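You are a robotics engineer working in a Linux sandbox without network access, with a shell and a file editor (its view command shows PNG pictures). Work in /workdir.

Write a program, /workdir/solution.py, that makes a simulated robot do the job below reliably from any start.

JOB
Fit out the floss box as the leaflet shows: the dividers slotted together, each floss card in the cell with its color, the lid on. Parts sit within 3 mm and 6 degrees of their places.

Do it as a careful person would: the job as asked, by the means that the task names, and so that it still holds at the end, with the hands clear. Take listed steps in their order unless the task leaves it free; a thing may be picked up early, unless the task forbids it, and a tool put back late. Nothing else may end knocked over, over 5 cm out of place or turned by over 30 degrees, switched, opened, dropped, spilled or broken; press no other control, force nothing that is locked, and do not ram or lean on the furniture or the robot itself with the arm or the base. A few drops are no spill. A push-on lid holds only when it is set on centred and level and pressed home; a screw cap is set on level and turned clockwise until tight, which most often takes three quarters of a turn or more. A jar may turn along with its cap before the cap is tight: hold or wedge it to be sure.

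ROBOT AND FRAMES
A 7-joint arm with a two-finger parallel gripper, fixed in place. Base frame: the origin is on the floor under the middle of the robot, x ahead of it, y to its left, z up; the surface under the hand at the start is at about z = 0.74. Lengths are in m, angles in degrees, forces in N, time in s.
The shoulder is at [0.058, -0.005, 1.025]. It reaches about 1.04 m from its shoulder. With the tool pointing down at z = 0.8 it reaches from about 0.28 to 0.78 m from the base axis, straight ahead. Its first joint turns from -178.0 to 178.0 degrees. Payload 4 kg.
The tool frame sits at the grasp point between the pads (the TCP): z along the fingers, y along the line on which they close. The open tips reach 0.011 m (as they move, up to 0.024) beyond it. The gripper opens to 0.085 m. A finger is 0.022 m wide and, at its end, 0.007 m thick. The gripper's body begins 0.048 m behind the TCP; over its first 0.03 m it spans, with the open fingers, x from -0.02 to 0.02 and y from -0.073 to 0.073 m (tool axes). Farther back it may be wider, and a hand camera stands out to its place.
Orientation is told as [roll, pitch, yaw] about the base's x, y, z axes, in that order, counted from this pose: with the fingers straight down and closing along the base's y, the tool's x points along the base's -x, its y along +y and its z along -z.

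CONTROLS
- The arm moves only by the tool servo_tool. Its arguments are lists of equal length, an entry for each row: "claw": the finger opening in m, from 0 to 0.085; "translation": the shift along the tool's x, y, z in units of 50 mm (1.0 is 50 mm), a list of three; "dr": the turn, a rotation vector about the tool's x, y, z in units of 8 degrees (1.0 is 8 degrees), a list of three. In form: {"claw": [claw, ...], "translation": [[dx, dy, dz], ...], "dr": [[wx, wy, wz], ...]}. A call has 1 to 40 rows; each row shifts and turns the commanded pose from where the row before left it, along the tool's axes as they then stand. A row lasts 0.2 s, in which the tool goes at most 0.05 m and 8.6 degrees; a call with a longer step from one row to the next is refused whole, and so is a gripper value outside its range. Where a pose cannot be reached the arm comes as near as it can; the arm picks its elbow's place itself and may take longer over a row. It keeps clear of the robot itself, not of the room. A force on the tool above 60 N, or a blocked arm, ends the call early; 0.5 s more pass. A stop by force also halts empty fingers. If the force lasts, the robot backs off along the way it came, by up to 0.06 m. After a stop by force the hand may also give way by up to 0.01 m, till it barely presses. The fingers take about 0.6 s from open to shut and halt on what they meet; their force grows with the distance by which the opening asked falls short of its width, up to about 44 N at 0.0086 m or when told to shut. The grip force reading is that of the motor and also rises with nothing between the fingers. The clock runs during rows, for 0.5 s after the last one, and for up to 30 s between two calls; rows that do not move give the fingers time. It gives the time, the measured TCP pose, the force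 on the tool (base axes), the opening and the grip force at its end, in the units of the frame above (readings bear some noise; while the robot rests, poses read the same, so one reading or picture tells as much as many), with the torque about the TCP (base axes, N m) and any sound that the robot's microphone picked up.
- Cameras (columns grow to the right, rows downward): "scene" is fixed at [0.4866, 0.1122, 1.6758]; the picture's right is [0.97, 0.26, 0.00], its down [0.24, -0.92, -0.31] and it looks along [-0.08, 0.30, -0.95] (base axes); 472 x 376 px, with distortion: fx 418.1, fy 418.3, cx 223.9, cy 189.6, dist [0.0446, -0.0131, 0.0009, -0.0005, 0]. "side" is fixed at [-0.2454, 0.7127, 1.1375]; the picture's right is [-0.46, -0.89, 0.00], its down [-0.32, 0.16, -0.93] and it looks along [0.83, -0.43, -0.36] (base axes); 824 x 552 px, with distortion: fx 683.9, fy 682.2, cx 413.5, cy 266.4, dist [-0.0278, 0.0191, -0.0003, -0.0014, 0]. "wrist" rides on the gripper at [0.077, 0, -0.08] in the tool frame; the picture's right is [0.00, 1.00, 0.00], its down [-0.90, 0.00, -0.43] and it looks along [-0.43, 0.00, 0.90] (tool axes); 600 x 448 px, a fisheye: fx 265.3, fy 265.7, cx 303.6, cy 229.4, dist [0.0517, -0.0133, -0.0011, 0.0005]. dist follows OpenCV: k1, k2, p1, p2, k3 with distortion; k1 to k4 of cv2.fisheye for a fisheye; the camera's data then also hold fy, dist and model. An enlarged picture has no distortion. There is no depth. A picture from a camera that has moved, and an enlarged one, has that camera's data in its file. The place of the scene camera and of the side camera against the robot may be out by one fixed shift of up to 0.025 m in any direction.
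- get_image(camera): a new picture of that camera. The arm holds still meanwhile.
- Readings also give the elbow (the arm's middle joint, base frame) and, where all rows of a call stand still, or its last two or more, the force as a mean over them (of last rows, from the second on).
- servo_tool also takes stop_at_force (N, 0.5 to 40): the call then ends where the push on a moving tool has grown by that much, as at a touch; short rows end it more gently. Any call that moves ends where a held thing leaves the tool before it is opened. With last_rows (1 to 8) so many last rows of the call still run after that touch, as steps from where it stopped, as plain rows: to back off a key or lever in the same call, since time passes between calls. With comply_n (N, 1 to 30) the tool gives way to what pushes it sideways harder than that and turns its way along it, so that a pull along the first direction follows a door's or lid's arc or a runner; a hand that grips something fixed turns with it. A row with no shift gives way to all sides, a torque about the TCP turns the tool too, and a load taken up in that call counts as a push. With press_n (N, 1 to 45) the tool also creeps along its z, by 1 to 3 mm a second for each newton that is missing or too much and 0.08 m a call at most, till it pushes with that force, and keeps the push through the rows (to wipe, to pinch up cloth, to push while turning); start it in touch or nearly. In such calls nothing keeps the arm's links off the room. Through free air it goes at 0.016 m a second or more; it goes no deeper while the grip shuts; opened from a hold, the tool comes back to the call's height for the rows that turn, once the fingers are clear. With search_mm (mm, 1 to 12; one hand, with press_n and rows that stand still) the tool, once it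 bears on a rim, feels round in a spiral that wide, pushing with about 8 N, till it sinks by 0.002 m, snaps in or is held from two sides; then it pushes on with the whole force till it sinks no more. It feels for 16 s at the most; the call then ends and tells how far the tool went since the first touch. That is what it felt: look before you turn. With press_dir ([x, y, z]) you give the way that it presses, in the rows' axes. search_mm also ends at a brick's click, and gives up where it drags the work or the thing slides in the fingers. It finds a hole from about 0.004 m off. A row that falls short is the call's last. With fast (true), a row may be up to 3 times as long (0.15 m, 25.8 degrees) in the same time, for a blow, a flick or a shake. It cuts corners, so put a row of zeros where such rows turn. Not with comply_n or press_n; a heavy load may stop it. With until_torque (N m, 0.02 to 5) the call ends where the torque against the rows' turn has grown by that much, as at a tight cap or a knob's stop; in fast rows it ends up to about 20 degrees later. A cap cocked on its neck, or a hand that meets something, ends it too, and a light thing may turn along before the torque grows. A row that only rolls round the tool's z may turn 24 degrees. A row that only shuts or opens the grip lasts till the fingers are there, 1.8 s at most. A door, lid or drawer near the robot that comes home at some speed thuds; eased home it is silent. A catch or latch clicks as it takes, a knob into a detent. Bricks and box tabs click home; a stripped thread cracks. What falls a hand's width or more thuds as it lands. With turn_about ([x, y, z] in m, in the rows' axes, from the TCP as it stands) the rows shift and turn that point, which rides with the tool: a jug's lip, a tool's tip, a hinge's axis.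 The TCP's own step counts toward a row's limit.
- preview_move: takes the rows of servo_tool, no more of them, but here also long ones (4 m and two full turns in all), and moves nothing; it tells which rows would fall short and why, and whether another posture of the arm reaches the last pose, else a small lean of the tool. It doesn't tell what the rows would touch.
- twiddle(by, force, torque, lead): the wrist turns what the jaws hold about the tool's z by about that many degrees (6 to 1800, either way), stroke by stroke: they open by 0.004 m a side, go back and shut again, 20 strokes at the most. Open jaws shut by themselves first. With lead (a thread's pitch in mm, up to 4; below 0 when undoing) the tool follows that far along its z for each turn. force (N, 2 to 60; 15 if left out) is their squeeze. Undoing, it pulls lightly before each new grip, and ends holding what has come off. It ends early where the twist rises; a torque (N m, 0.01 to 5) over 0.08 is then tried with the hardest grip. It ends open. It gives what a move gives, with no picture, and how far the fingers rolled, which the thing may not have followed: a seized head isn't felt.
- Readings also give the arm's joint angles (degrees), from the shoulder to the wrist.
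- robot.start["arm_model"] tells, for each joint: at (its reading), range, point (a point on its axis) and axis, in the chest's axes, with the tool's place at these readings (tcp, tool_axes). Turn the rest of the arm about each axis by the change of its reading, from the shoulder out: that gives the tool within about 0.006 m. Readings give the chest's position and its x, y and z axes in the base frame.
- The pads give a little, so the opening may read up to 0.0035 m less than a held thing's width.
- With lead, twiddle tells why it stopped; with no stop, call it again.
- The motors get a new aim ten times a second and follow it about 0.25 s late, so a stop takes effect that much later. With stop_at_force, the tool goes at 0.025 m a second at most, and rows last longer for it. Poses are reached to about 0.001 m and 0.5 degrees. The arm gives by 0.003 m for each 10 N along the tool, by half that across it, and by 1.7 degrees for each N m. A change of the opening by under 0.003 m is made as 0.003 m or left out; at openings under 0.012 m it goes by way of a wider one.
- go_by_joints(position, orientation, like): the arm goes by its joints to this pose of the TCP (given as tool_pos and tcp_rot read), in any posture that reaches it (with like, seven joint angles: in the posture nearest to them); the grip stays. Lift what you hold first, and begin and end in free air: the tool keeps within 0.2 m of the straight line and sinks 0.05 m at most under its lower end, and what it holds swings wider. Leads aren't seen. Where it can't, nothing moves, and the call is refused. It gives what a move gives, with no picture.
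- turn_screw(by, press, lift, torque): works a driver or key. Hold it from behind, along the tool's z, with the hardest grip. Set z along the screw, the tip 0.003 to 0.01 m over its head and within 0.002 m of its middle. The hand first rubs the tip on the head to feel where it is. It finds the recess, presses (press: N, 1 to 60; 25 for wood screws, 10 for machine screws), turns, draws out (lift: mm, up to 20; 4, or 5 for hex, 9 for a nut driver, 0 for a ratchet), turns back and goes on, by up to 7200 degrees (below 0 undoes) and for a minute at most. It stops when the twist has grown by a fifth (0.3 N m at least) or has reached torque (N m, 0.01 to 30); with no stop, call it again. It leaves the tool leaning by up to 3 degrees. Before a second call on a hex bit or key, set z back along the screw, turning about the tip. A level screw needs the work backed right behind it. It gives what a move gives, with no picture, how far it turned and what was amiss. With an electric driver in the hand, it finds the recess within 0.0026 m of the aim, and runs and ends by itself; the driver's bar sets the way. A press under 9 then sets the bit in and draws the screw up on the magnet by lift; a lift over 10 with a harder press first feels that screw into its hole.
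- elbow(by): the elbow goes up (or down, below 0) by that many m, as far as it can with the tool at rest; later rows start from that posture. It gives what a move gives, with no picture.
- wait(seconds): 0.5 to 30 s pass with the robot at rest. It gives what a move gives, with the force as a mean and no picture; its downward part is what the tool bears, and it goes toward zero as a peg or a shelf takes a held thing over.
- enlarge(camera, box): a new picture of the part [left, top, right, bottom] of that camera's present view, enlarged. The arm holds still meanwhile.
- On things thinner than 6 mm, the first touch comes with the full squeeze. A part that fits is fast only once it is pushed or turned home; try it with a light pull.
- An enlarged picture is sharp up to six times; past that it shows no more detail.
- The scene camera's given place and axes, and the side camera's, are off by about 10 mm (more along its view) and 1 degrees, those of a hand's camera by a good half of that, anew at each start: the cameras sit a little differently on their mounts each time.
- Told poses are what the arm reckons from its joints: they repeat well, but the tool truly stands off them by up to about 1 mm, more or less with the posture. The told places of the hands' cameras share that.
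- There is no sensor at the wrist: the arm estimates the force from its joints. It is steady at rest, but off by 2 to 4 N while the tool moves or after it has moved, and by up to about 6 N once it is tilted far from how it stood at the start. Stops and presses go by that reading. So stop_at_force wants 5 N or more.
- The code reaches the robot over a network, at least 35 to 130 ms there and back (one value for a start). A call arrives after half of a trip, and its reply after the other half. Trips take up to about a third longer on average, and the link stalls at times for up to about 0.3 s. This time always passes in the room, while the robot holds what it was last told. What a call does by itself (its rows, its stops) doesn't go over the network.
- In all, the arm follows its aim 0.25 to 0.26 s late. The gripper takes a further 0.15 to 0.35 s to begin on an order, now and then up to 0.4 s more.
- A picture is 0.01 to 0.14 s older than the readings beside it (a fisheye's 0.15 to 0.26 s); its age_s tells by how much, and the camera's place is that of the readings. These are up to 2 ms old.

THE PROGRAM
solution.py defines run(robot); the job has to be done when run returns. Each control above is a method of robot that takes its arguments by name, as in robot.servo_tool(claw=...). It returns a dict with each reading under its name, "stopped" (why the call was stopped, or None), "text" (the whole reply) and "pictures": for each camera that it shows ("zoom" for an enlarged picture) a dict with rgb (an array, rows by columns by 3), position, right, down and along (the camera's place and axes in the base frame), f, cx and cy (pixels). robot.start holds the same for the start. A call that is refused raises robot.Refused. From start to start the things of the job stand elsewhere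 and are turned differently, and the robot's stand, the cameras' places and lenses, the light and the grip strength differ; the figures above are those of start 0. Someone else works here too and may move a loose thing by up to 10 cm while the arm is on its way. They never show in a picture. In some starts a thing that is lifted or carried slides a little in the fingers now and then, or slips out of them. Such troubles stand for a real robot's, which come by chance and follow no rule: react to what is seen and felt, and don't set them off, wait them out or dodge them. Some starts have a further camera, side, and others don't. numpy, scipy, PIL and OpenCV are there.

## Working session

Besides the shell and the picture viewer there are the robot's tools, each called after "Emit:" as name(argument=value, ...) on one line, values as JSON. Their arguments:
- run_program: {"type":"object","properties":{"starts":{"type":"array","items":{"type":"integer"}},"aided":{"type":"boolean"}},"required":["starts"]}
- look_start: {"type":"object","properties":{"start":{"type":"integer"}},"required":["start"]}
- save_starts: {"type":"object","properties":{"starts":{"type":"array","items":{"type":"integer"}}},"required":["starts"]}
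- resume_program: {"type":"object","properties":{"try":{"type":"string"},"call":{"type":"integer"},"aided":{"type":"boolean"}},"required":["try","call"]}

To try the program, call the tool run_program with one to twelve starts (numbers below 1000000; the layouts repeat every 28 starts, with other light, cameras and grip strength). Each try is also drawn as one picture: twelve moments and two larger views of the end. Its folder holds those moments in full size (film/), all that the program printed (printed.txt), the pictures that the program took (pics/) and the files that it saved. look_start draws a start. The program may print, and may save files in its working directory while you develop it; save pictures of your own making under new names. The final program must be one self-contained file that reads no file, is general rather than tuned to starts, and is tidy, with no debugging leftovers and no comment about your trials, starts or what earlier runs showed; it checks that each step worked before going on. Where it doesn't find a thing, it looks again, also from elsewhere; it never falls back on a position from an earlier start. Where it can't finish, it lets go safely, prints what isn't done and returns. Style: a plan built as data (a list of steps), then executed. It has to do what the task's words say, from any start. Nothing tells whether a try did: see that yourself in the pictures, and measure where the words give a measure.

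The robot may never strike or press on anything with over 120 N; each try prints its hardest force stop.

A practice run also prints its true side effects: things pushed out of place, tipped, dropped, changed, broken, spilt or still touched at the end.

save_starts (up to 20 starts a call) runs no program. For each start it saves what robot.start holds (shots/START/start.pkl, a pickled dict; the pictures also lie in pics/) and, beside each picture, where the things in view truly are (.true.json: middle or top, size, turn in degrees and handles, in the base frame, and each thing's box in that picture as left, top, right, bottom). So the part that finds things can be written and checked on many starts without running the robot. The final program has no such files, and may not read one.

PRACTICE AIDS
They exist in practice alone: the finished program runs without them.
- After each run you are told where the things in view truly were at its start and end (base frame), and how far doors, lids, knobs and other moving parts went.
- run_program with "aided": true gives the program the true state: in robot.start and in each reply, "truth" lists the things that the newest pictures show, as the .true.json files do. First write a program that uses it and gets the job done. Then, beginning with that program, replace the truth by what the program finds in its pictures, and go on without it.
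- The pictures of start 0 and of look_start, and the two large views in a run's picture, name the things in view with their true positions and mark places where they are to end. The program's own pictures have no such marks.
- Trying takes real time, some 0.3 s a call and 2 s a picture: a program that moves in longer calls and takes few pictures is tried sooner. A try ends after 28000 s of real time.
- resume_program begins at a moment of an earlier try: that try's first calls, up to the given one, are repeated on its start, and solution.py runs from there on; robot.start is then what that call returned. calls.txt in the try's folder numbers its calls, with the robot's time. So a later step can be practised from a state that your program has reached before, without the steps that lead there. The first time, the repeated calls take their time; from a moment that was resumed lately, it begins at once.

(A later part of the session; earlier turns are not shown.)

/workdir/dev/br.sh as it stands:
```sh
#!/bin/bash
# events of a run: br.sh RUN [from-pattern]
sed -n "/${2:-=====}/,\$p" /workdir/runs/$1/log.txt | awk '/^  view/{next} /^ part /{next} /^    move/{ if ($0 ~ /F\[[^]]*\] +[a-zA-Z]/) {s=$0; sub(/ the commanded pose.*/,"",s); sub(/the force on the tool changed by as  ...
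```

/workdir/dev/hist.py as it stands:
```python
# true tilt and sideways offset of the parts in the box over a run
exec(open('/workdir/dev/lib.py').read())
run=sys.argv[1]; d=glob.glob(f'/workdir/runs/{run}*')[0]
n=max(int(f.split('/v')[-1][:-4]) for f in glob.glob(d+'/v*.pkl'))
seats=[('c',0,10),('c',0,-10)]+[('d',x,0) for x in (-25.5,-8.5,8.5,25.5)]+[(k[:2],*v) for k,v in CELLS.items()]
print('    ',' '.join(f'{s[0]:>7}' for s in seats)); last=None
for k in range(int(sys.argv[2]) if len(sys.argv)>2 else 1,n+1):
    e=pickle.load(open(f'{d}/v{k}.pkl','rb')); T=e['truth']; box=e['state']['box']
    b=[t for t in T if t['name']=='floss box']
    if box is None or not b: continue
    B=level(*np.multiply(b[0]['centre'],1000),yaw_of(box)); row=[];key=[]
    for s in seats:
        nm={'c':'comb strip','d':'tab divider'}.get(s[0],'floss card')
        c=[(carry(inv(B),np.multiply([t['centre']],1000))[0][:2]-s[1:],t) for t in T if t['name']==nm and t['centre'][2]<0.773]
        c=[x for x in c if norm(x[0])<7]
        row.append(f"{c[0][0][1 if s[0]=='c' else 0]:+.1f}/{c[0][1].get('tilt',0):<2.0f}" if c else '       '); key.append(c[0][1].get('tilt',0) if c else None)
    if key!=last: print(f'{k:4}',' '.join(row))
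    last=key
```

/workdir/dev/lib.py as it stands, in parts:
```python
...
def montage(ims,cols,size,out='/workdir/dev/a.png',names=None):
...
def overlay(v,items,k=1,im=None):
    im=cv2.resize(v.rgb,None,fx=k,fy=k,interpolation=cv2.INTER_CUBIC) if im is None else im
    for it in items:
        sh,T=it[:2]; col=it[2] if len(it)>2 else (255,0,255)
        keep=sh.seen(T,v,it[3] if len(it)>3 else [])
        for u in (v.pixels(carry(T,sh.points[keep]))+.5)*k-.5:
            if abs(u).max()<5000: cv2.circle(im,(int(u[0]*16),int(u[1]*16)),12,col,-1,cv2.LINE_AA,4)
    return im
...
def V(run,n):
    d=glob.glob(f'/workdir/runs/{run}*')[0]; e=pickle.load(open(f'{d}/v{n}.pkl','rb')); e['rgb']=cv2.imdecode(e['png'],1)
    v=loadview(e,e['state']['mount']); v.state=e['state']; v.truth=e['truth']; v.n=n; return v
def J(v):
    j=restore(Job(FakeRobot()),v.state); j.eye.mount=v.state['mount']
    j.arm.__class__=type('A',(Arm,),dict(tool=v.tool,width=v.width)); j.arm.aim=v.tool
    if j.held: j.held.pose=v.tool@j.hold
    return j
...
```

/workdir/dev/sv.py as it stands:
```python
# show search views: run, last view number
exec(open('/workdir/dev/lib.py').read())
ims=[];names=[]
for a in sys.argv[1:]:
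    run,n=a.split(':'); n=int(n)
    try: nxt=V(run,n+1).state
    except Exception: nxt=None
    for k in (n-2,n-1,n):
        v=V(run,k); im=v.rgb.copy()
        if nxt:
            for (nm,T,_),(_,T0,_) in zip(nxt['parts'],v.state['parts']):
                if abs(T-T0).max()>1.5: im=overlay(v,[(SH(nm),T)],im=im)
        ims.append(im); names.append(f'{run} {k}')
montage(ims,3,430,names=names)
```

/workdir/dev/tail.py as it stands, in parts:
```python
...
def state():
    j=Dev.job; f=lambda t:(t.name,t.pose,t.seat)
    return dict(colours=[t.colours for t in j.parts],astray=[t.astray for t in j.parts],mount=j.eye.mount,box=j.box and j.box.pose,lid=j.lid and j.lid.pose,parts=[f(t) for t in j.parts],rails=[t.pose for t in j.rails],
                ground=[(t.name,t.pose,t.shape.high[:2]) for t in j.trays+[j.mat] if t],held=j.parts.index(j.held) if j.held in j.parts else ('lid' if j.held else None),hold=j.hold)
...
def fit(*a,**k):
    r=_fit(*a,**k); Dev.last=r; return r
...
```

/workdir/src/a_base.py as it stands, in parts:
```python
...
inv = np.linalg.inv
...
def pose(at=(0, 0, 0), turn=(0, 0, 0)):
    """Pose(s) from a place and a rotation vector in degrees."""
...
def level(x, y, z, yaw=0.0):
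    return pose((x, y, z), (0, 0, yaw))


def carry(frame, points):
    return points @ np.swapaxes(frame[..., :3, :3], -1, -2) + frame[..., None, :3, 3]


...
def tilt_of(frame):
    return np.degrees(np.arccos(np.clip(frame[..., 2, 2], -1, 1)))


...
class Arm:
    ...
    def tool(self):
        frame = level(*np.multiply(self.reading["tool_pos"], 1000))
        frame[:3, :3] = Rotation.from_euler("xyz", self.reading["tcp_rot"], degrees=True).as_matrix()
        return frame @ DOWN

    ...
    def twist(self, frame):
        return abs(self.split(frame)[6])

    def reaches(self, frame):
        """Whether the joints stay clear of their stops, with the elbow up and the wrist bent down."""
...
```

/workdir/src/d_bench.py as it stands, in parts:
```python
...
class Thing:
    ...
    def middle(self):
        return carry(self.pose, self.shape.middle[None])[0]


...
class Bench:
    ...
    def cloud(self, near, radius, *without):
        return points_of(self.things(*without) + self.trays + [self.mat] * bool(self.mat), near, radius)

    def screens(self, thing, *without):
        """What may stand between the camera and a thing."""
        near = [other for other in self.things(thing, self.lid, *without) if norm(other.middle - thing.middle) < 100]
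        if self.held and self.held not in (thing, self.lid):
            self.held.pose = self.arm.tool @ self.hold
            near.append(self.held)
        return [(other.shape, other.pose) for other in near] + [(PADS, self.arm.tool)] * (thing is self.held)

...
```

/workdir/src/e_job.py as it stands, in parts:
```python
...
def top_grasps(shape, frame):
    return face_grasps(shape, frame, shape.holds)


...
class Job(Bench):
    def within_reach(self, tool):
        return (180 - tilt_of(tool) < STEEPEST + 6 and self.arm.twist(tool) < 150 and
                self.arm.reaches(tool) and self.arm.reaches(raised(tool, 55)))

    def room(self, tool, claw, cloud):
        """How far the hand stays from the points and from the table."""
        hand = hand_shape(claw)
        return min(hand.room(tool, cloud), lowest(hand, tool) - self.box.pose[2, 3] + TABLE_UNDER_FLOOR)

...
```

Emit:
run_program(starts=[0,7,1,5], aided=true)

```text
start 0: the program ran to its end; ended at 1762 s after 1263 calls; force stops 0; side effects: none; picture: runs/038_start0/film.png
truly, at the start (base frame, m): floss box middle [0.47, 0.414, 0.758], turned -45.0 degrees; comb strip middle [0.619, 0.145, 0.762], turned 45.0 degrees; comb strip middle [0.649, 0.115, 0.762], turned 45.0 degrees; tab divider middle [0.499, 0.265, 0.769], turned -45.0 degrees; tab divider middle [0.529, 0.235, 0.769], turned -45.0 degrees; tab divider middle [0.558, 0.205, 0.769], turned -45.0 degrees; tab divider middle [0.588, 0.176, 0.769], turned -45.0 degrees; floss card middle [0.337, 0.604, 0.77], turned -45.0 degrees; floss card middle [0.237, 0.569, 0.77], turned -45.0 degrees; floss card middle [0.402, 0.538, 0.77], turned -45.0 degrees; floss card middle [0.272, 0.669, 0.77], turned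 -45.0 degrees; floss card middle [0.302, 0.504, 0.77], turned -45.0 degrees; floss card middle [0.27, 0.536, 0.77], turned -45.0 degrees; floss card middle [0.369, 0.571, 0.77], turned -45.0 degrees; floss card middle [0.335, 0.471, 0.77], turned -45.0 degrees; floss card middle [0.304, 0.636, 0.77], turned -45.0 degrees
truly, at the end (base frame, m): floss box middle [0.465, 0.405, 0.758], turned -44.0 degrees; comb strip middle [0.472, 0.412, 0.76], turned 136.0 degrees; comb strip middle [0.458, 0.398, 0.76], turned 136.0 degrees; tab divider middle [0.446, 0.423, 0.767], turned -44.0 degrees; tab divider middle [0.459, 0.411, 0.767], turned -43.0 degrees; tab divider middle [0.471, 0.399, 0.767], turned -42.0 degrees; tab divider middle [0.483, 0.388, 0.767], turned -43.0 degrees; floss card middle [0.462, 0.451, 0.769], turned -43.0 degrees; floss card middle [0.474, 0.44, 0.769], turned -43.0 degrees; floss card middle [0.485, 0.429, 0.769], turned -43.0 degrees; floss card middle [0.498, 0.416, 0.769], turned -43.0 degrees; floss card middle [0.512, 0.404, 0.769], turned -43.0 degrees; floss card middle [0.418, 0.405, 0.769], turned -44.0 degrees; floss card middle [0.431, 0.394, 0.769], turned -43.0 degrees; floss card middle [0.443, 0.383, 0.769], turned -43.0 degrees; floss card middle [0.455, 0.369, 0.769], turned -43.0 degrees
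The floss box is fitted out and closed.

start 7: the program ran to its end; ended at 685 s after 467 calls; force stops 0; side effects: none; picture: runs/038_start7/film.png
truly, at the start (base frame, m): floss box middle [0.435, 0.378, 0.758], turned -45.0 degrees; comb strip middle [0.584, 0.109, 0.762], turned 45.0 degrees; comb strip middle [0.613, 0.08, 0.762], turned 45.0 degrees; tab divider middle [0.464, 0.229, 0.769], turned -45.0 degrees; tab divider middle [0.493, 0.2, 0.769], turned -45.0 degrees; tab divider middle [0.523, 0.17, 0.769], turned -45.0 degrees; tab divider middle [0.553, 0.14, 0.769], turned -45.0 degrees; floss card middle [0.302, 0.571, 0.77], turned -45.0 degrees; floss card middle [0.202, 0.536, 0.77], turned -45.0 degrees; floss card middle [0.367, 0.506, 0.77], turned -45.0 degrees; floss card middle [0.237, 0.636, 0.77], turned -45.0 degrees; floss card middle [0.267, 0.471, 0.77], turned -45.0 degrees; floss card middle [0.234, 0.504, 0.77], turned -45.0 degrees; floss card middle [0.334, 0.538, 0.77], turned -45.0 degrees; floss card middle [0.299, 0.439, 0.77], turned -45.0 degrees; floss card middle [0.269, 0.603, 0.77], turned -45.0 degrees
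truly, at the end (base frame, m): floss box middle [0.434, 0.378, 0.758], turned -45.0 degrees; comb strip middle [0.441, 0.385, 0.76], turned 135.0 degrees; comb strip middle [0.427, 0.371, 0.76], turned 135.0 degrees; tab divider middle [0.416, 0.396, 0.767], turned -45.0 degrees; tab divider middle [0.428, 0.384, 0.767], turned -44.0 degrees; tab divider middle [0.44, 0.372, 0.767], turned -44.0 degrees; tab divider middle [0.452, 0.36, 0.767], turned -44.0 degrees; floss card middle [0.433, 0.425, 0.769], turned -44.0 degrees; floss card middle [0.445, 0.413, 0.769], turned -44.0 degrees; floss card middle [0.457, 0.401, 0.769], turned -44.0 degrees; floss card middle [0.469, 0.39, 0.769], turned -44.0 degrees; floss card middle [0.482, 0.378, 0.769], turned -44.0 degrees; floss card middle [0.388, 0.379, 0.769], turned -44.0 degrees; floss card middle [0.398, 0.368, 0.769], turned -44.0 degrees; floss card middle [0.412, 0.355, 0.769], turned -44.0 degrees; floss card middle [0.424, 0.342, 0.769], turned -44.0 degrees
The floss box is fitted out and closed.

start 1: the program ran to its end; ended at 559 s after 256 calls; force stops 0; side effects: none; picture: runs/038_start1/film.png
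truly, at the start (base frame, m): floss box middle [0.581, 0.299, 0.758], turned -136.0 degrees; comb strip middle [0.692, 0.002, 0.762], turned 44.0 degrees; comb strip middle [0.721, -0.028, 0.762], turned 44.0 degrees; tab divider middle [0.573, 0.124, 0.769], turned -46.0 degrees; tab divider middle [0.603, 0.094, 0.769], turned -46.0 degrees; tab divider middle [0.632, 0.064, 0.769], turned -46.0 degrees; tab divider middle [0.661, 0.034, 0.769], turned -46.0 degrees; floss card middle [0.408, 0.462, 0.77], turned -45.0 degrees; floss card middle [0.308, 0.427, 0.77], turned -45.0 degrees; floss card middle [0.473, 0.397, 0.77], turned -45.0 degrees; floss card middle [0.343, 0.527, 0.77], turned -45.0 degrees; floss card middle [0.373, 0.362, 0.77], turned -45.0 degrees; floss card middle [0.34, 0.395, 0.77], turned -45.0 degrees; floss card middle [0.44, 0.43, 0.77], turned -45.0 degrees; floss card middle [0.406, 0.33, 0.77], turned -45.0 degrees; floss card middle [0.375, 0.495, 0.77], turned -45.0 degrees
truly, at the end (base frame, m): floss box middle [0.58, 0.299, 0.758], turned -137.0 degrees; comb strip middle [0.719, 0.245, 0.752], turned -138.0 degrees; comb strip middle [0.721, -0.028, 0.762], turned 44.0 degrees; tab divider middle [0.573, 0.124, 0.769], turned -46.0 degrees; tab divider middle [0.602, 0.094, 0.769], turned -46.0 degrees; tab divider middle [0.632, 0.064, 0.769], turned -46.0 degrees; tab divider middle [0.661, 0.034, 0.769], turned -46.0 degrees; floss card middle [0.408, 0.462, 0.77], turned -45.0 degrees; floss card middle [0.308, 0.427, 0.77], turned -45.0 degrees; floss card middle [0.473, 0.397, 0.77], turned -45.0 degrees; floss card middle [0.343, 0.527, 0.77], turned -45.0 degrees; floss card middle [0.373, 0.362, 0.77],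 turned -45.0 degrees; floss card middle [0.34, 0.395, 0.77], turned -45.0 degrees; floss card middle [0.44, 0.43, 0.77], turned -45.0 degrees; floss card middle [0.406, 0.33, 0.77], turned -45.0 degrees; floss card middle [0.375, 0.495, 0.77], turned -45.0 degrees
Stopped at 'comb strip 1': the fingers missed the comb strip. Not done: comb strip 1, comb strip 2, tab divider 1, tab divider 2, tab divider 3, tab divider 4, check of the dividers, red card, orange card, yellow card, green card, teal card, blue card, purple card, pink card, grey card, black card, check of the contents, lid

start 5: the program ran to its end; ended at 733 s after 499 calls; force stops 0; side effects: none; picture: runs/038_start5/film.png
truly, at the start (base frame, m): floss box middle [0.541, 0.343, 0.758], turned -45.0 degrees; comb strip middle [0.687, 0.07, 0.762], turned 44.0 degrees; comb strip middle [0.717, 0.04, 0.762], turned 44.0 degrees; tab divider middle [0.568, 0.191, 0.769], turned -46.0 degrees; tab divider middle [0.597, 0.161, 0.769], turned -46.0 degrees; tab divider middle [0.627, 0.131, 0.769], turned -46.0 degrees; tab divider middle [0.656, 0.101, 0.769], turned -46.0 degrees; floss card middle [0.408, 0.533, 0.77], turned -45.0 degrees; floss card middle [0.308, 0.498, 0.77], turned -45.0 degrees; floss card middle [0.473, 0.468, 0.77], turned -45.0 degrees; floss card middle [0.343, 0.598, 0.77], turned -45.0 degrees; floss card middle [0.373, 0.433, 0.77], turned -45.0 degrees; floss card middle [0.34, 0.466, 0.77], turned -45.0 degrees; floss card middle [0.44, 0.5, 0.77], turned -45.0 degrees; floss card middle [0.406, 0.401, 0.77], turned -45.0 degrees; floss card middle [0.375, 0.565, 0.77], turned -45.0 degrees
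truly, at the end (base frame, m): floss box middle [0.541, 0.344, 0.758], turned -46.0 degrees; comb strip middle [0.547, 0.351, 0.76], turned -46.0 degrees; comb strip middle [0.533, 0.337, 0.76], turned -46.0 degrees; tab divider middle [0.523, 0.362, 0.767], turned -46.0 degrees; tab divider middle [0.535, 0.35, 0.767], turned -46.0 degrees; tab divider middle [0.546, 0.337, 0.767], turned -46.0 degrees; tab divider middle [0.558, 0.326, 0.767], turned -46.0 degrees; floss card middle [0.54, 0.39, 0.769], turned -46.0 degrees; floss card middle [0.553, 0.378, 0.769], turned -46.0 degrees; floss card middle [0.564, 0.367, 0.769], turned -46.0 degrees; floss card middle [0.576, 0.354, 0.769], turned -46.0 degrees; floss card middle [0.588, 0.342, 0.769], turned -46.0 degrees; floss card middle [0.494, 0.345, 0.769], turned -46.0 degrees; floss card middle [0.505, 0.333, 0.769], turned -46.0 degrees; floss card middle [0.517, 0.321, 0.769], turned -46.0 degrees; floss card middle [0.529, 0.309, 0.769], turned -46.0 degrees
The floss box is fitted out and closed.
```

```bash
cd /workdir; dev/br.sh 038_start7 "red card" | cut -c1-130 | head -70; python dev/hist.py 038_start7 | tail -1;  python dev/hist.py 038_start5 | tail -1;  python dev/hist.py 038_start0 | tail -1
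```

```text
 lid [705.8 250.1 750.7] y45.7 t0.0 0.6800814270973206
===== comb strip 1 call 28 cpu 9
 move c38 t82.1 [442.8 385.8 812.2] [ 0.3  0.1  0.  89.2] e[ 0.3  0.3 19.6] w3.9 j[28 55 69] F[0.1, -2.1, 2.2] stopped in row 4: t
===== comb strip 2 call 49 cpu 11
===== tab divider 1 call 65 cpu 12
===== tab divider 2 call 81 cpu 13
===== tab divider 3 call 97 cpu 14
===== tab divider 4 call 113 cpu 16
===== check of the dividers call 129 cpu 17
===== red card call 141 cpu 18
===== orange card call 158 cpu 19
===== yellow card call 175 cpu 21
===== green card call 192 cpu 22
===== teal card call 209 cpu 23
===== blue card call 226 cpu 24
===== purple card call 243 cpu 25
===== pink card call 260 cpu 26
  TILT c272 servo_tool pin +1.8/4
  TILT c273 servo_tool pin +0.4/0
===== grey card call 277 cpu 27
===== black card call 294 cpu 29
  TILT c306 servo_tool gry +1.8/5 bla -1.7/4
  TILT c307 servo_tool bla +0.4/0
===== check of the contents call 311 cpu 30
 take grey card w1.5 lean 0 cost 25 claw 10 scoop True
  TILT c345 servo_tool gry +1.1/3
  TILT c348 servo_tool gry +1.1/7
  TILT c349 servo_tool gry -1.7/1
===== lid call 387 cpu 40
 lid [706.1 250.3 750.3] y45.7 t0.0 0.6792491674423218
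  refit box v[120] q0.51 False [434.8 378.3 748.8] y-44.4 t0.0 d[ 0.3  0.  -0. ][0. 0. 0.] ERR[0.5 0.4 0.3] ty-45.0 tt0
  refit box v[123] q0.53 False [430.  382.8 748.8] y-44.5 t0.0 d[-0.6  0.4 -0. ][ 0.  -0.  -0.2] ERR[-3.8  4.1  0.3] ty-45.0 tt0
  lid hold [ 0.4  0.  62.6] [ -0.5  -0.  150.3] q0.86
 move c414 t605.4 [435.  378.  825.8] [-0.  -0.  -0.  60.2] e[ 0.   0.5 12.4] w19.9 j[31 56 37] F[-0.3, -1.2, -0.5] stopped in row
 lid [435.2 377.9 763.1] y135.7 t0.0 0.733567476272583
  refit box v[132] q0.53 False [435.  378.2 748.8] y-44.4 t0.0 d[-0.1  0.2  0. ][-0.  -0.  -0.1] ERR[ 1.  -0.   0.3] ty-45.0 tt0
  refit box v[141] q0.55 False [434.4 378.1 748.8] y-44.3 t0.0 d[-0.  0. -0.][-0.  -0.   0.1] ERR[0.4 0.1 0.3] ty-45.0 tt0
  refit box v[145] q0.51 False [434.6 378.2 748.8] y-44.3 t0.0 d[0.5 0.7 0. ][-0.  -0.   0.2] ERR[-0.2  0.   0.3] ty-45.0 tt0
END cpu 66
 100 -0.1/0  +0.1/0  +0.0/0  +0.0/0  -0.0/0  -0.0/0  +0.4/0  +0.4/0  +0.3/0  -0.4/0  +0.3/0          +0.3/0  +0.4/0  -1.7/0  +0.4/0 
  96 -0.8/0  -0.6/0  +0.0/0  +0.0/0  +0.0/0  -0.7/0  +0.2/0  +0.8/0  -0.6/0  +0.1/0  +0.1/0          -0.1/0  -0.1/0  -0.1/0  +0.7/0 
 321 -0.1/0  -0.6/0  +0.7/0  +0.7/0  -0.0/0  -0.0/0  +1.3/0  -0.2/0  -1.6/0  -0.2/0  +1.2/0          +0.8/0  +0.2/0  +0.2/0  +0.2/0 
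```

```bash
cd /workdir; dev/br.sh 038_start1 | cut -c1-150 | head -60
```

```text
===== find the box and the parts call 0 cpu 0
 move c13 t33.2 [580.8 297.3 772.5] [ 0.2 -0.1  0.   0.1] e[-0.  -0.7  7.8] w0.0 j[ 36  60 -22] F[-1.5, -1.4, 0.3] stopped in row 13: touch
 felt 749.0150190532156 748.8053652487765
 box [580.8 298.  748.8] y-137.5 t0.0 ERR[-0.2 -1.   0.3] ty-136.0 tt0 mount [-2.8 -0.5 -7.7] [ 0.2 -0.4 -0. ]
 lid [743.6 162.8 750.2] y43.3 t0.0 0.6931036114692688
===== comb strip 1 call 28 cpu 10
 take comb strip w4 lean 1 cost 1 claw 16 scoop False
 move c34 t78.0 [681.5  29.7 834.6] [ 0.2  0.4  0.  39.6] e[  93.9 -260.9   15.9] w0.0 j[33 71 22] F[-0.2, -2.2, -1.3] stopped in row 5: the held thin
TROUBLE the comb strip slipped out
 search comb strip 1 v16 at [681.3  29.8] 1.29 0.56/0.70* 0.56/0.70 0.48/0.70 0.45/0.72 [691.7   0.8 762.5] y-137.7 t116.5 ERR[-0.6 -1.3  0.2] ty44.0 
 push comb strip call 43
 search comb strip 1 v19 at [641.2 -32.2] 1.27 0.55/0.72* 0.55/0.72 0.47/0.72 0.47/0.72 [661.5 -13.6 752.6] y39.3 t90.8 ERR[-0.2 -1.3  0.4] ty40.0 tt9
 lid [743.3 163.1 750.2] y43.1 t0.0 0.7139936089515686
 take comb strip w24 lean 25 cost 64 claw 31 scoop False
 shelve comb strip call 61
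 search comb strip 1 v24 at [691.1 192.6] 1.16 0.50/0.64* [699.1 185.7 785. ] y-137.3 t90.1 ERR[-0.1 -1.6  0. ] ty45.0 tt90
 take comb strip w4 lean 50 cost 56 claw 19 scoop False
 move c81 t202.6 [583.3 287.7 809.6] [  13.4  -14.8    0.  -166.4] e[ 0.1  0.6 13.2] w4.0 j[  -9   23 -156] F[-1.1, -2.0, -2.0] stopped in row 6: touc
 move c86 t207.9 [583.9 287.  805.9] [  13.8  -14.9    0.  -166.3] e[ 1.1  0.3 11.8] w4.0 j[ -10   22 -154] F[-2.4, -2.5, -3.4] stopped in row 7: touc
 move c91 t213.5 [582.8 287.4 803.3] [  13.6  -14.8    0.  -166.3] e[-0.3  0.4  6.8] w4.0 j[ -10   22 -154] F[-1.3, -1.7, -1.0] stopped in row 8: touc
  TILT c96 servo_tool c1 +0.5/17
 move c96 t219.1 [582.6 285.9 802.4] [  13.2  -15.3    0.  -166.6] e[ 0.3 -0.8  7.5] w4.0 j[ -11   21 -154] F[-0.9, -2.3, -0.2] stopped in row 8: touc
TROUBLE the comb strip does not go in
 lay_down comb strip call 96
 search comb strip 1 v35 at [354.6 320.4] 1.23 0.55/0.63* 0.55/0.63 0.55/0.63 0.52/0.63 [348.2 323.3 752.5] y44.6 t90.5 ERR[ 0.6 -1.3  0.4] ty46.0 tt9
 lid [742.8 162.8 750.5] y43.1 t0.0 0.7609269618988037
 shelve comb strip call 115
TROUBLE there is no room for the comb strip on the lid
 lay_down comb strip call 115
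 search comb strip 1 v40 at [755.   40.5] 1.20 0.53/0.63* [763.3  48.7 752.4] y-41.9 t90.8 ERR[-0.8 -1.2  0.2] ty-41.0 tt90
 lid [742.5 163.  750.4] y43.1 t0.0 0.7704371809959412
 take comb strip w24 lean 1 cost 9 claw 40 scoop False
 shelve comb strip call 134
 move c135 t319.5 [711.3 182.9 834.8] [-0.1 -0.1 -0.  40.3] e[  8.  -22.1  12.7] w0.0 j[44 82 24] F[-2.9, -2.7, -1.3] stopped in row 19: the held thin
TROUBLE the comb strip slipped out
 search comb strip 1 v45 at [711.3 182.9] 1.16 0.48/0.71* 0.48/0.71 0.48/0.71 0.43/0.71 [731.8 171.9 785.6] y93.9 t92.4 ERR[-0.2 -2.   0.1] ty-85.0 tt
 lid [742.9 162.9 750.3] y43.1 t0.0 0.7845184206962585
 take comb strip w24 lean 2 cost 33 claw 40 scoop False
TROUBLE the fingers missed the comb strip
 search comb strip 1 v50 at [719.8 171. ] 1.18 0.51/0.66* [735.8 169.2 785. ] y86.1 t91.2 ERR[-0.2 -2.  -0.2] ty-93.0 tt90
 push comb strip call 160
 search comb strip 1 v53 at [725.1 189.9] 1.11 0.47/0.64* [736.9 187.8 785.3] y85.5 t91.2 ERR[-0.1 -1.3  0.1] ty-93.0 tt90
 lid [745.3 162.5 750.4] y42.2 t0.0 0.7290968298912048
 take comb strip w24 lean 1 cost 15 claw 40 scoop False
 shelve comb strip call 178
 search comb strip 1 v58 at [707.3 204.8] 1.24 0.52/0.75* [715.6 196.  785.5] y-138.7 t91.8 ERR[-0.4 -1.   0.2] ty-137.0 tt90
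 lid [745.1 162.5 750.4] y42.1 t0.0 0.6055991649627686
 take comb strip w24 lean 2 cost 9 claw 40 scoop False
 shelve comb strip call 197
 search comb strip 1 v63 at [707.2 205.3] 1.13 0.47/0.69* [714.8 195.6 785.9] y-139.4 t91.7 ERR[-0.1 -1.4  0.5] ty-138.0 tt90
 lid [744.8 162.6 750.8] y42.3 t0.0 0.620071291923523
 take comb strip w24 lean 2 cost -1 claw 40 scoop False
 shelve comb strip call 216
 search comb strip 1 v68 at [706.4 204.7] 1.18 0.51/0.68* [716.2 192.3 785.5] y-139.6 t91.1 ERR[ 0.3 -1.7  0.2] ty-138.0 tt90
 push comb strip call 228
 search comb strip 1 v71 at [702.1 209.2] 1.21 0.53/0.66* 0.53/0.65 0.53/0.66 0.52/0.66 [683.9 230.4 751.5] y42.7 t87.0 ERR[-0.  -1.4  0.2] ty-137.0 t
 push comb strip call 239
 move c242 t530.2 [678.1 207.6 777.8] [  0.1   0.1   0.  113.7] e[-10.5 -10.9   3.1] w0.0 j[69 83 85] F[-2.1, -1.8, -2.2] stopped in row 9: touch
 search comb strip 1 v74 at [714.6 241. ] 1.28 0.55/0.73* [702.3 246.2 751.6] y41.4 t88.1 ERR[ 0.3 -1.8  0. ] ty-137.0 tt90
 push comb strip call 250
```

```bash
cd /workdir; sed -n '/search comb strip 1 v24/,/does not go in/p' runs/038_start1/log.txt | cut -c1-175 | head -24; cat > dev/u6.py <<'E'
exec(open('/workdir/dev/lib.py').read())
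run=sys.argv[1]; ims=[]; ns=list(map(int,sys.argv[2:]))
for n in ns:
    v=V(run,n); j=J(V(run,n+1))
    ims.append(overlay(v,[(j.held.shape,v.tool@j.hold)]) if j.held and j.hold is not None and v.width<80 else v.rgb)
montage(ims,min(len(ns),3),480,names=ns)
E
python dev/u6.py 038_start1 23 25 26 28 30 32
```

```text
 search comb strip 1 v24 at [691.1 192.6] 1.16 0.50/0.64* [699.1 185.7 785. ] y-137.3 t90.1 ERR[-0.1 -1.6  0. ] ty45.0 tt90
 take comb strip w4 lean 50 cost 56 claw 19 scoop False
    move c74 t187.1 [671.2 228.2 811.4] [-45.8 -20.   -0.    2.1] e[-0.3 -0.2 -0.7] w19.2 j[ 64  92 -36] F[-2.0, -3.6, -1.6]  
    move c75 t188.9 [678.  213.2 797.6] [-45.8 -20.   -0.    3.5] e[-0.3  0.2 -0.4] w19.2 j[ 64  89 -37] F[-2.8, -3.7, -1.5]  
    move c76 t190.2 [680.6 212.4 805. ] [-46.6 -20.5  -0.    3.7] e w6.8 j[ 65  90 -36] F[-1.5, -3.6, 6.2]  
    move c77 t199.1 [582.7 286.1 820.7] [  13.6  -14.7    0.  -166.3] e[-0.1 -0.1  0.4] w4.0 j[  -8   24 -156] F[-1.5, -1.1, -1.4]  
  view 25 call 78
  refit box v[25] q0.94 True [581.4 298.4 748.8] y-137.6 t0.0 d[-0.7  0.1 -0. ][-0.  -0.  -0.1] ERR[ 0.4 -0.6  0.3] ty-136.0 tt0
  view 26 call 79
  refit comb strip v[26] q0.68 True [587.7 290.2 776.9] y42.5 t0.3 d[-0.1 -0.4 -1.8][ 0.1 -0.3 -0.1] ERR[ 0.7 -1.9 -2.1] ty-137.0 tt6
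    move c80 t200.7 [582.8 287.  821.9] [  13.6  -14.7    0.  -166.4] e[-0.4 -0.1 -0.2] w4.0 j[  -8   25 -156] F[-1.5, -1.6, -1.5]  
    move c81 t202.6 [583.3 287.7 809.6] [  13.4  -14.8    0.  -166.4] e[ 0.1  0.6 13.2] w4.0 j[  -9   23 -156] F[-1.1, -2.0, -2.0] stopped in row 6: the force on the tool chan
    move c82 t204.3 [583.1 286.4 822.2] [  13.4  -14.5    0.  -166.4] e[-0.1 -0.7  0.1] w4.0 j[  -9   25 -156] F[0.1, -1.1, -4.6]  
  view 27 call 83
  refit box v[27] q0.95 True [581.4 298.  748.8] y-137.7 t0.0 d[ 0.2  0.3 -0. ][-0.  -0.  -0.1] ERR[ 1.4 -1.   0.3] ty-137.0 tt0
  view 28 call 84
  refit comb strip v[28] q0.76 True [588.  290.3 780.6] y42.3 t0.5 d[ 0.  -0.1  2.2][ 0.1  0.4 -0.2] ERR[ 0.1 -1.7  0.6] ty-137.0 tt7
    move c85 t205.9 [582.9 286.4 820.1] [  13.4  -14.5    0.  -166.4] e[ 0.1 -0.3  0.3] w4.0 j[  -9   25 -156] F[-0.4, -1.3, -2.4]  
    move c86 t207.9 [583.9 287.  805.9] [  13.8  -14.9    0.  -166.3] e[ 1.1  0.3 11.8] w4.0 j[ -10   22 -154] F[-2.4, -2.5, -3.4] stopped in row 7: the force on the tool chan
    move c87 t209.6 [582.2 286.  819.8] [  13.2  -14.5    0.  -166.3] e[-0.6 -0.7 -0. ] w4.0 j[ -10   25 -155] F[-1.3, 0.5, -1.2]  
  view 29 call 88
  refit box v[29] q0.94 True [581.6 298.1 748.8] y-137.7 t0.0 d[-0.3  0.1  0. ][-0. -0. -0.] ERR[ 1.6 -0.9  0.3] ty-137.0 tt0
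  view 30 call 89
  refit comb strip v[30] q0.73 True [587.1 289.7 775.8] y42.3 t0.4 d[-0.   0.  -2.4][ 0.1 -0.2 -0.1] ERR[-0.8 -3.2 -2.2] ty-137.0 tt15
```

View /workdir/dev/a.png

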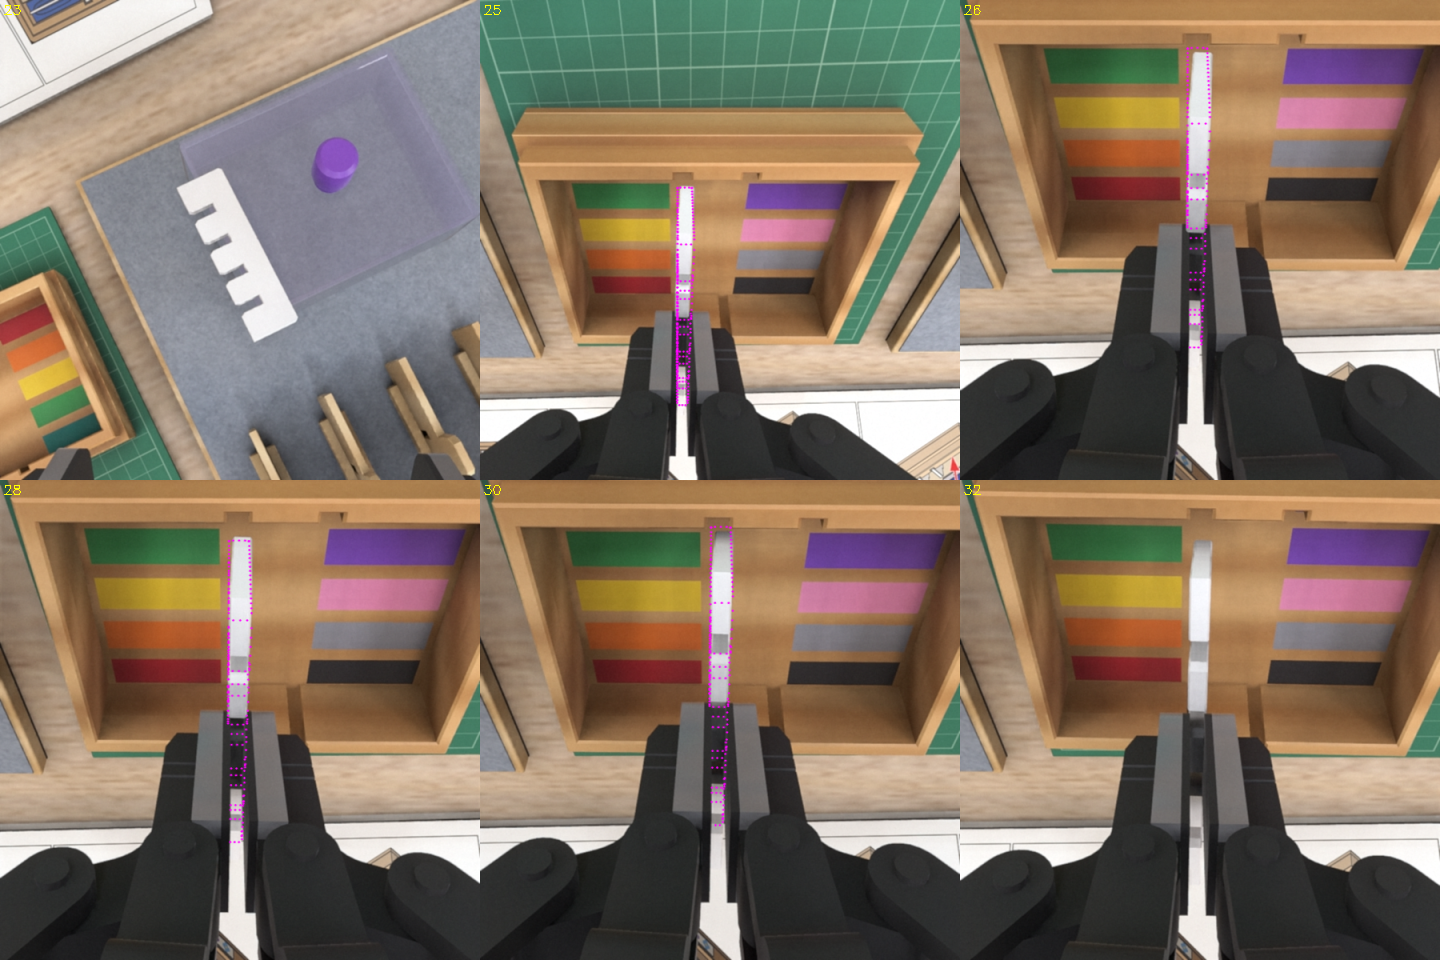

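```bash
cd /workdir; cat > dev/u7.py <<'E'
exec(open('/workdir/dev/lib.py').read())
run='038_start1'
for n in (26,28,30,32):
    v=V(run,n); j=J(v); p=j.held; t=[t for t in v.truth if t['name']=='comb strip' and t['centre'][2]>0.77][0]
    for spread,tries in (((1.2, 0.6, 5, 0.5, 2, 0.5),500), ((8, 0.6, 10, 0.5, 25, 0.5),500),((8, 0.6, 10, 0.5, 25, 0.5),3000)):
        f,q=fit(p.shape,p.pose,[v],spread,j.screens(p),rounds=5,tries=tries)
        print(n,f'{q:.2f}',carry(f,p.shape.middle[None])[0]-np.multiply(t['centre'],1000),f'{tilt_of(f):.1f}',t['tilt'])
for n in (25,59,64,69):
    v=V(run,n); j=J(v); p=j.parts[1]
    if n==25: p.pose=pose((699.1,185.7,785))@level(0,0,0,0)@V(run,24).state['parts'][1][1]; p.pose=V(run,24).state['parts'][1][1]; j.held=None
    print(n,'lid frame',(inv(j.lid.pose)@p.pose)[:3,3],carry(inv(j.lid.pose)@p.pose,np.array([[0,0,24.]])))
    others, own = j.cloud(p.middle, 130, p), carry(p.pose, p.shape.skin)
    for g in sorted(top_grasps(p.shape,p.pose),key=lambda g:g.cost)[:12:2]:
        print('  ',g.cost,j.within_reach(g.tool),j.arm.reaches(g.tool),round(j.arm.twist(g.tool)),np.array([j.room(g.tool,g.width,others),j.room(g.tool,g.claw,others),j.room(g.tool,g.claw,own)]))
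E
python dev/u7.py
```

```text
26 0.68 [ 0.62 -1.89 -2.07] 0.2 6
26 0.72 [ 1.23 -1.35 -2.03] 19.2 6
26 0.71 [ 0.99 -1.57 -2.17] 19.8 6
28 0.74 [ 0.09 -1.7  -0.51] 0.3 7
28 0.78 [-0.91 -2.64 -0.79] 4.7 7
28 0.79 [ 0.8  -1.05  1.03] 7.2 7
30 0.74 [-0.81 -3.23 -0.77] 0.6 15
30 0.82 [ 4.75  1.84 -0.85] 7.1 15
30 0.72 [ 1.97 -0.7  -1.71] 5.2 15
32 0.64 [-0.11 -2.8   2.91] 0.6 17
32 0.75 [ 4.4   1.28 -2.02] 9.3 17
32 0.76 [ 4.38  1.27 -1.47] 8.5 17
25 lid frame [-17.95  45.19  35.35] [[-17.88  69.19  35.31]]
   30 True True 24 [-0.13  4.18  1.19]
   36 True True 30 [0.19 3.59 1.21]
   36 False True 162 [0.23 3.49 1.21]
   38 True True 25 [-0.19  4.2   1.19]
   42 True True 36 [0.19 2.77 1.6 ]
   42 False True 168 [0.11 2.71 1.61]
59 lid frame [ 0.51 44.77 35.11] [[ 0.78 68.76 34.35]]
   30 True True 22 [-0.64  3.21  0.82]
   36 True True 28 [-0.48  3.31  0.86]
   36 False True 164 [-0.43  3.12  0.87]
   38 True True 22 [-0.84  3.28  0.82]
   42 True True 34 [-0.09  3.06  1.28]
   42 False True 170 [-0.25  3.03  1.3 ]
64 lid frame [-0.29 44.83 35.44] [[ 0.09 68.81 34.74]]
   30 True True 21 [-0.46  3.51  0.85]
   36 True True 28 [-0.2   3.65  0.88]
   36 False True 165 [-0.2   3.49  0.9 ]
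   38 True True 22 [-0.74  3.57  0.85]
   42 True True 34 [0.2  3.02 1.29]
   42 False True 171 [0.15 2.58 1.34]
69 lid frame [-0.52 51.25 34.7 ] [[ 0.06 75.24 34.24]]
   30 True True 21 [1.93 3.41 0.98]
   36 True True 27 [2.1  3.54 1.  ]
   36 False True 165 [1.94 3.53 1.02]
   38 True True 21 [2.17 3.34 0.98]
   42 True True 33 [2.12 3.88 1.41]
   42 False True 172 [1.97 3.65 1.45]
```

```bash
cd /workdir; sed -n '/search comb strip 1 v45/,/search comb strip 1 v50/p' runs/038_start1/log.txt | grep -v "  view" | cut -c1-165 | tail -12; tail -22 runs/038_start1/log.txt | grep -v "  view"| cut -c1-165; python dev/sv.py 038_start1:45 038_start1:74
```

```text
 take comb strip w24 lean 2 cost 33 claw 40 scoop False
    move c149 t353.8 [716.2 187.7 829.5] [   0.6   -2.4    0.  -102.1] e[-0.5  0.1 -0.5] w40.3 j[  31   74 -115] F[-2.9, -3.5, -0.5]  
    move c150 t355.6 [717.9 187.5 808.1] [   0.6   -2.4    0.  -101.9] e[ 0.3 -0.3  0.1] w40.3 j[  31   72 -115] F[-1.2, -2.6, -1.0]  
    move c151 t356.8 [718.4 188.  811. ] [   0.7   -2.5    0.  -101.9] e w0.0 j[  31   72 -115] F[-1.4, -2.3, 2.3]  
TROUBLE the fingers missed the comb strip
    move c152 t358.4 [718.9 187.9 811.3] [   0.6   -2.7    0.  -102. ] e w8.1 j[  31   72 -115] F[0.3, -2.8, 2.7]  
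    move c153 t359.8 [716.8 187.6 824. ] [   0.7   -2.6    0.  -102. ] e[-0.3  0.1 -0. ] w8.1 j[  30   73 -115] F[-1.0, -2.2, -1.5]  
    move c154 t360.8 [717.5 187.2 842. ] [   0.7   -2.6    0.  -101.9] e[ 0.4 -0.3  0. ] w8.1 j[  30   76 -114] F[-1.2, -1.6, -1.5]  
    move c155 t365.5 [676.  224.1 906.4] [-23.5  -8.6  -0.   -6.1] e[-0.   0.4 -0.5] w85.3 j[ 54  93 -30] F[-1.6, -0.6, -3.0]  
    move c157 t368.3 [626.7 141.9 888.8] [  7.8 -29.    0.    0.5] e[-0.1 -0.   0. ] w85.3 j[ 66  27 -56] F[-1.6, -0.6, -1.1]  
    move c159 t371.1 [709.8  95.7 903.6] [25.   4.2  0.   6.9] e[-0.2 -0.4  0.3] w85.3 j[34 88 -1] F[-1.7, -1.6, -0.8]  
 search comb strip 1 v50 at [719.8 171. ] 1.18 0.51/0.66* [735.8 169.2 785. ] y86.1 t91.2 ERR[-0.2 -2.  -0.2] ty-93.0 tt90
 push comb strip call 239
    move c240 t526.2 [651.9 185.3 789.8] [  0.1   0.1   0.  114.9] e[-0.6 -0.1  0.1] w0.0 j[69 82 81] F[-0.9, -3.4, -1.4]  
    move c241 t527.8 [653.  185.5 774.3] [  0.1   0.1   0.  114.8] e[ 0.5  0.1 -0.4] w0.0 j[70 81 81] F[0.5, -1.6, -1.7]  
    move c242 t530.2 [678.1 207.6 777.8] [  0.1   0.1   0.  113.7] e[-10.5 -10.9   3.1] w0.0 j[69 83 85] F[-2.1, -1.8, -2.2] stopped in row 9: the force on the tool 
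    move c243 t531.0 [676.5 205.9 777.6] [  0.1   0.1   0.  113.7] e[-0.1 -0.3 -0.2] w0.0 j[69 83 85] F[-1.5, -1.5, -2.2]  
    move c244 t532.5 [676.6 206.2 822.5] [  0.1   0.1   0.  113.8] e[-0. -0.  0.] w0.0 j[66 86 86] F[-1.9, -0.6, -4.1]  
    move c245 t537.8 [666.1 289.5 907.4] [-22.6 -11.2  -0.   -5.8] e[0.3 0.4 0.5] w85.3 j[ 67  99 -29] F[-1.7, -0.5, -2.0]  
    move c247 t540.6 [624.5 203.2 888.1] [ 10.6 -28.    0.    0.4] e[-0.4  0.3 -0.7] w85.3 j[ 81  44 -62] F[-3.1, -1.7, -4.4]  
    move c249 t543.4 [712.5 165.3 902.9] [24.3  6.6  0.   6.5] e[ 0.3 -0.2 -0.4] w85.3 j[46 93 -2] F[0.6, -1.5, -0.9]  
 search comb strip 1 v74 at [714.6 241. ] 1.28 0.55/0.73* [702.3 246.2 751.6] y41.4 t88.1 ERR[ 0.3 -1.8  0. ] ty-137.0 tt90
 push comb strip call 250
    move c251 t551.0 [670.2 200.8 789.5] [  0.    0.    0.  -66.9] e[-0.  -1.  -0.5] w0.0 j[ 52  75 -92] F[-0.5, -0.8, -1.7]  
    move c252 t552.5 [670.5 201.7 775.2] [  0.   0.   0. -67.] e[ 0.3 -0.1  0.2] w0.0 j[ 54  74 -93] F[-0.9, -1.7, 0.1]  
    move c253 t554.7 [695.3 223.4 777.8] [ -0.1   0.1   0.  -68.1] e[-0.4 -0.9  2.8] w0.0 j[ 52  78 -88] F[-4.2, -4.3, 4.7] it fell short 
    move c254 t555.5 [695.2 223.4 777.8] [ -0.   -0.1  -0.  -68.2] e[1.4 1.3 0. ] w0.0 j[ 53  78 -89] F[-1.0, -2.8, 3.7]  
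TROUBLE the fingers missed the comb strip
    move c255 t557.4 [694.3 222.6 834.8] [  0.   0.   0. -68.] e[ 0.5  0.5 -3. ] w0.0 j[ 52  84 -87] F[-4.0, 0.4, -1.3] it fell short 
    move c256 t558.6 [693.3 222.3 838.2] [  0.   0.   0. -68.] e[-0.5  0.2  0.4] w0.0 j[ 51  84 -87] F[-3.7, -0.5, -2.6]  
END cpu 122
```

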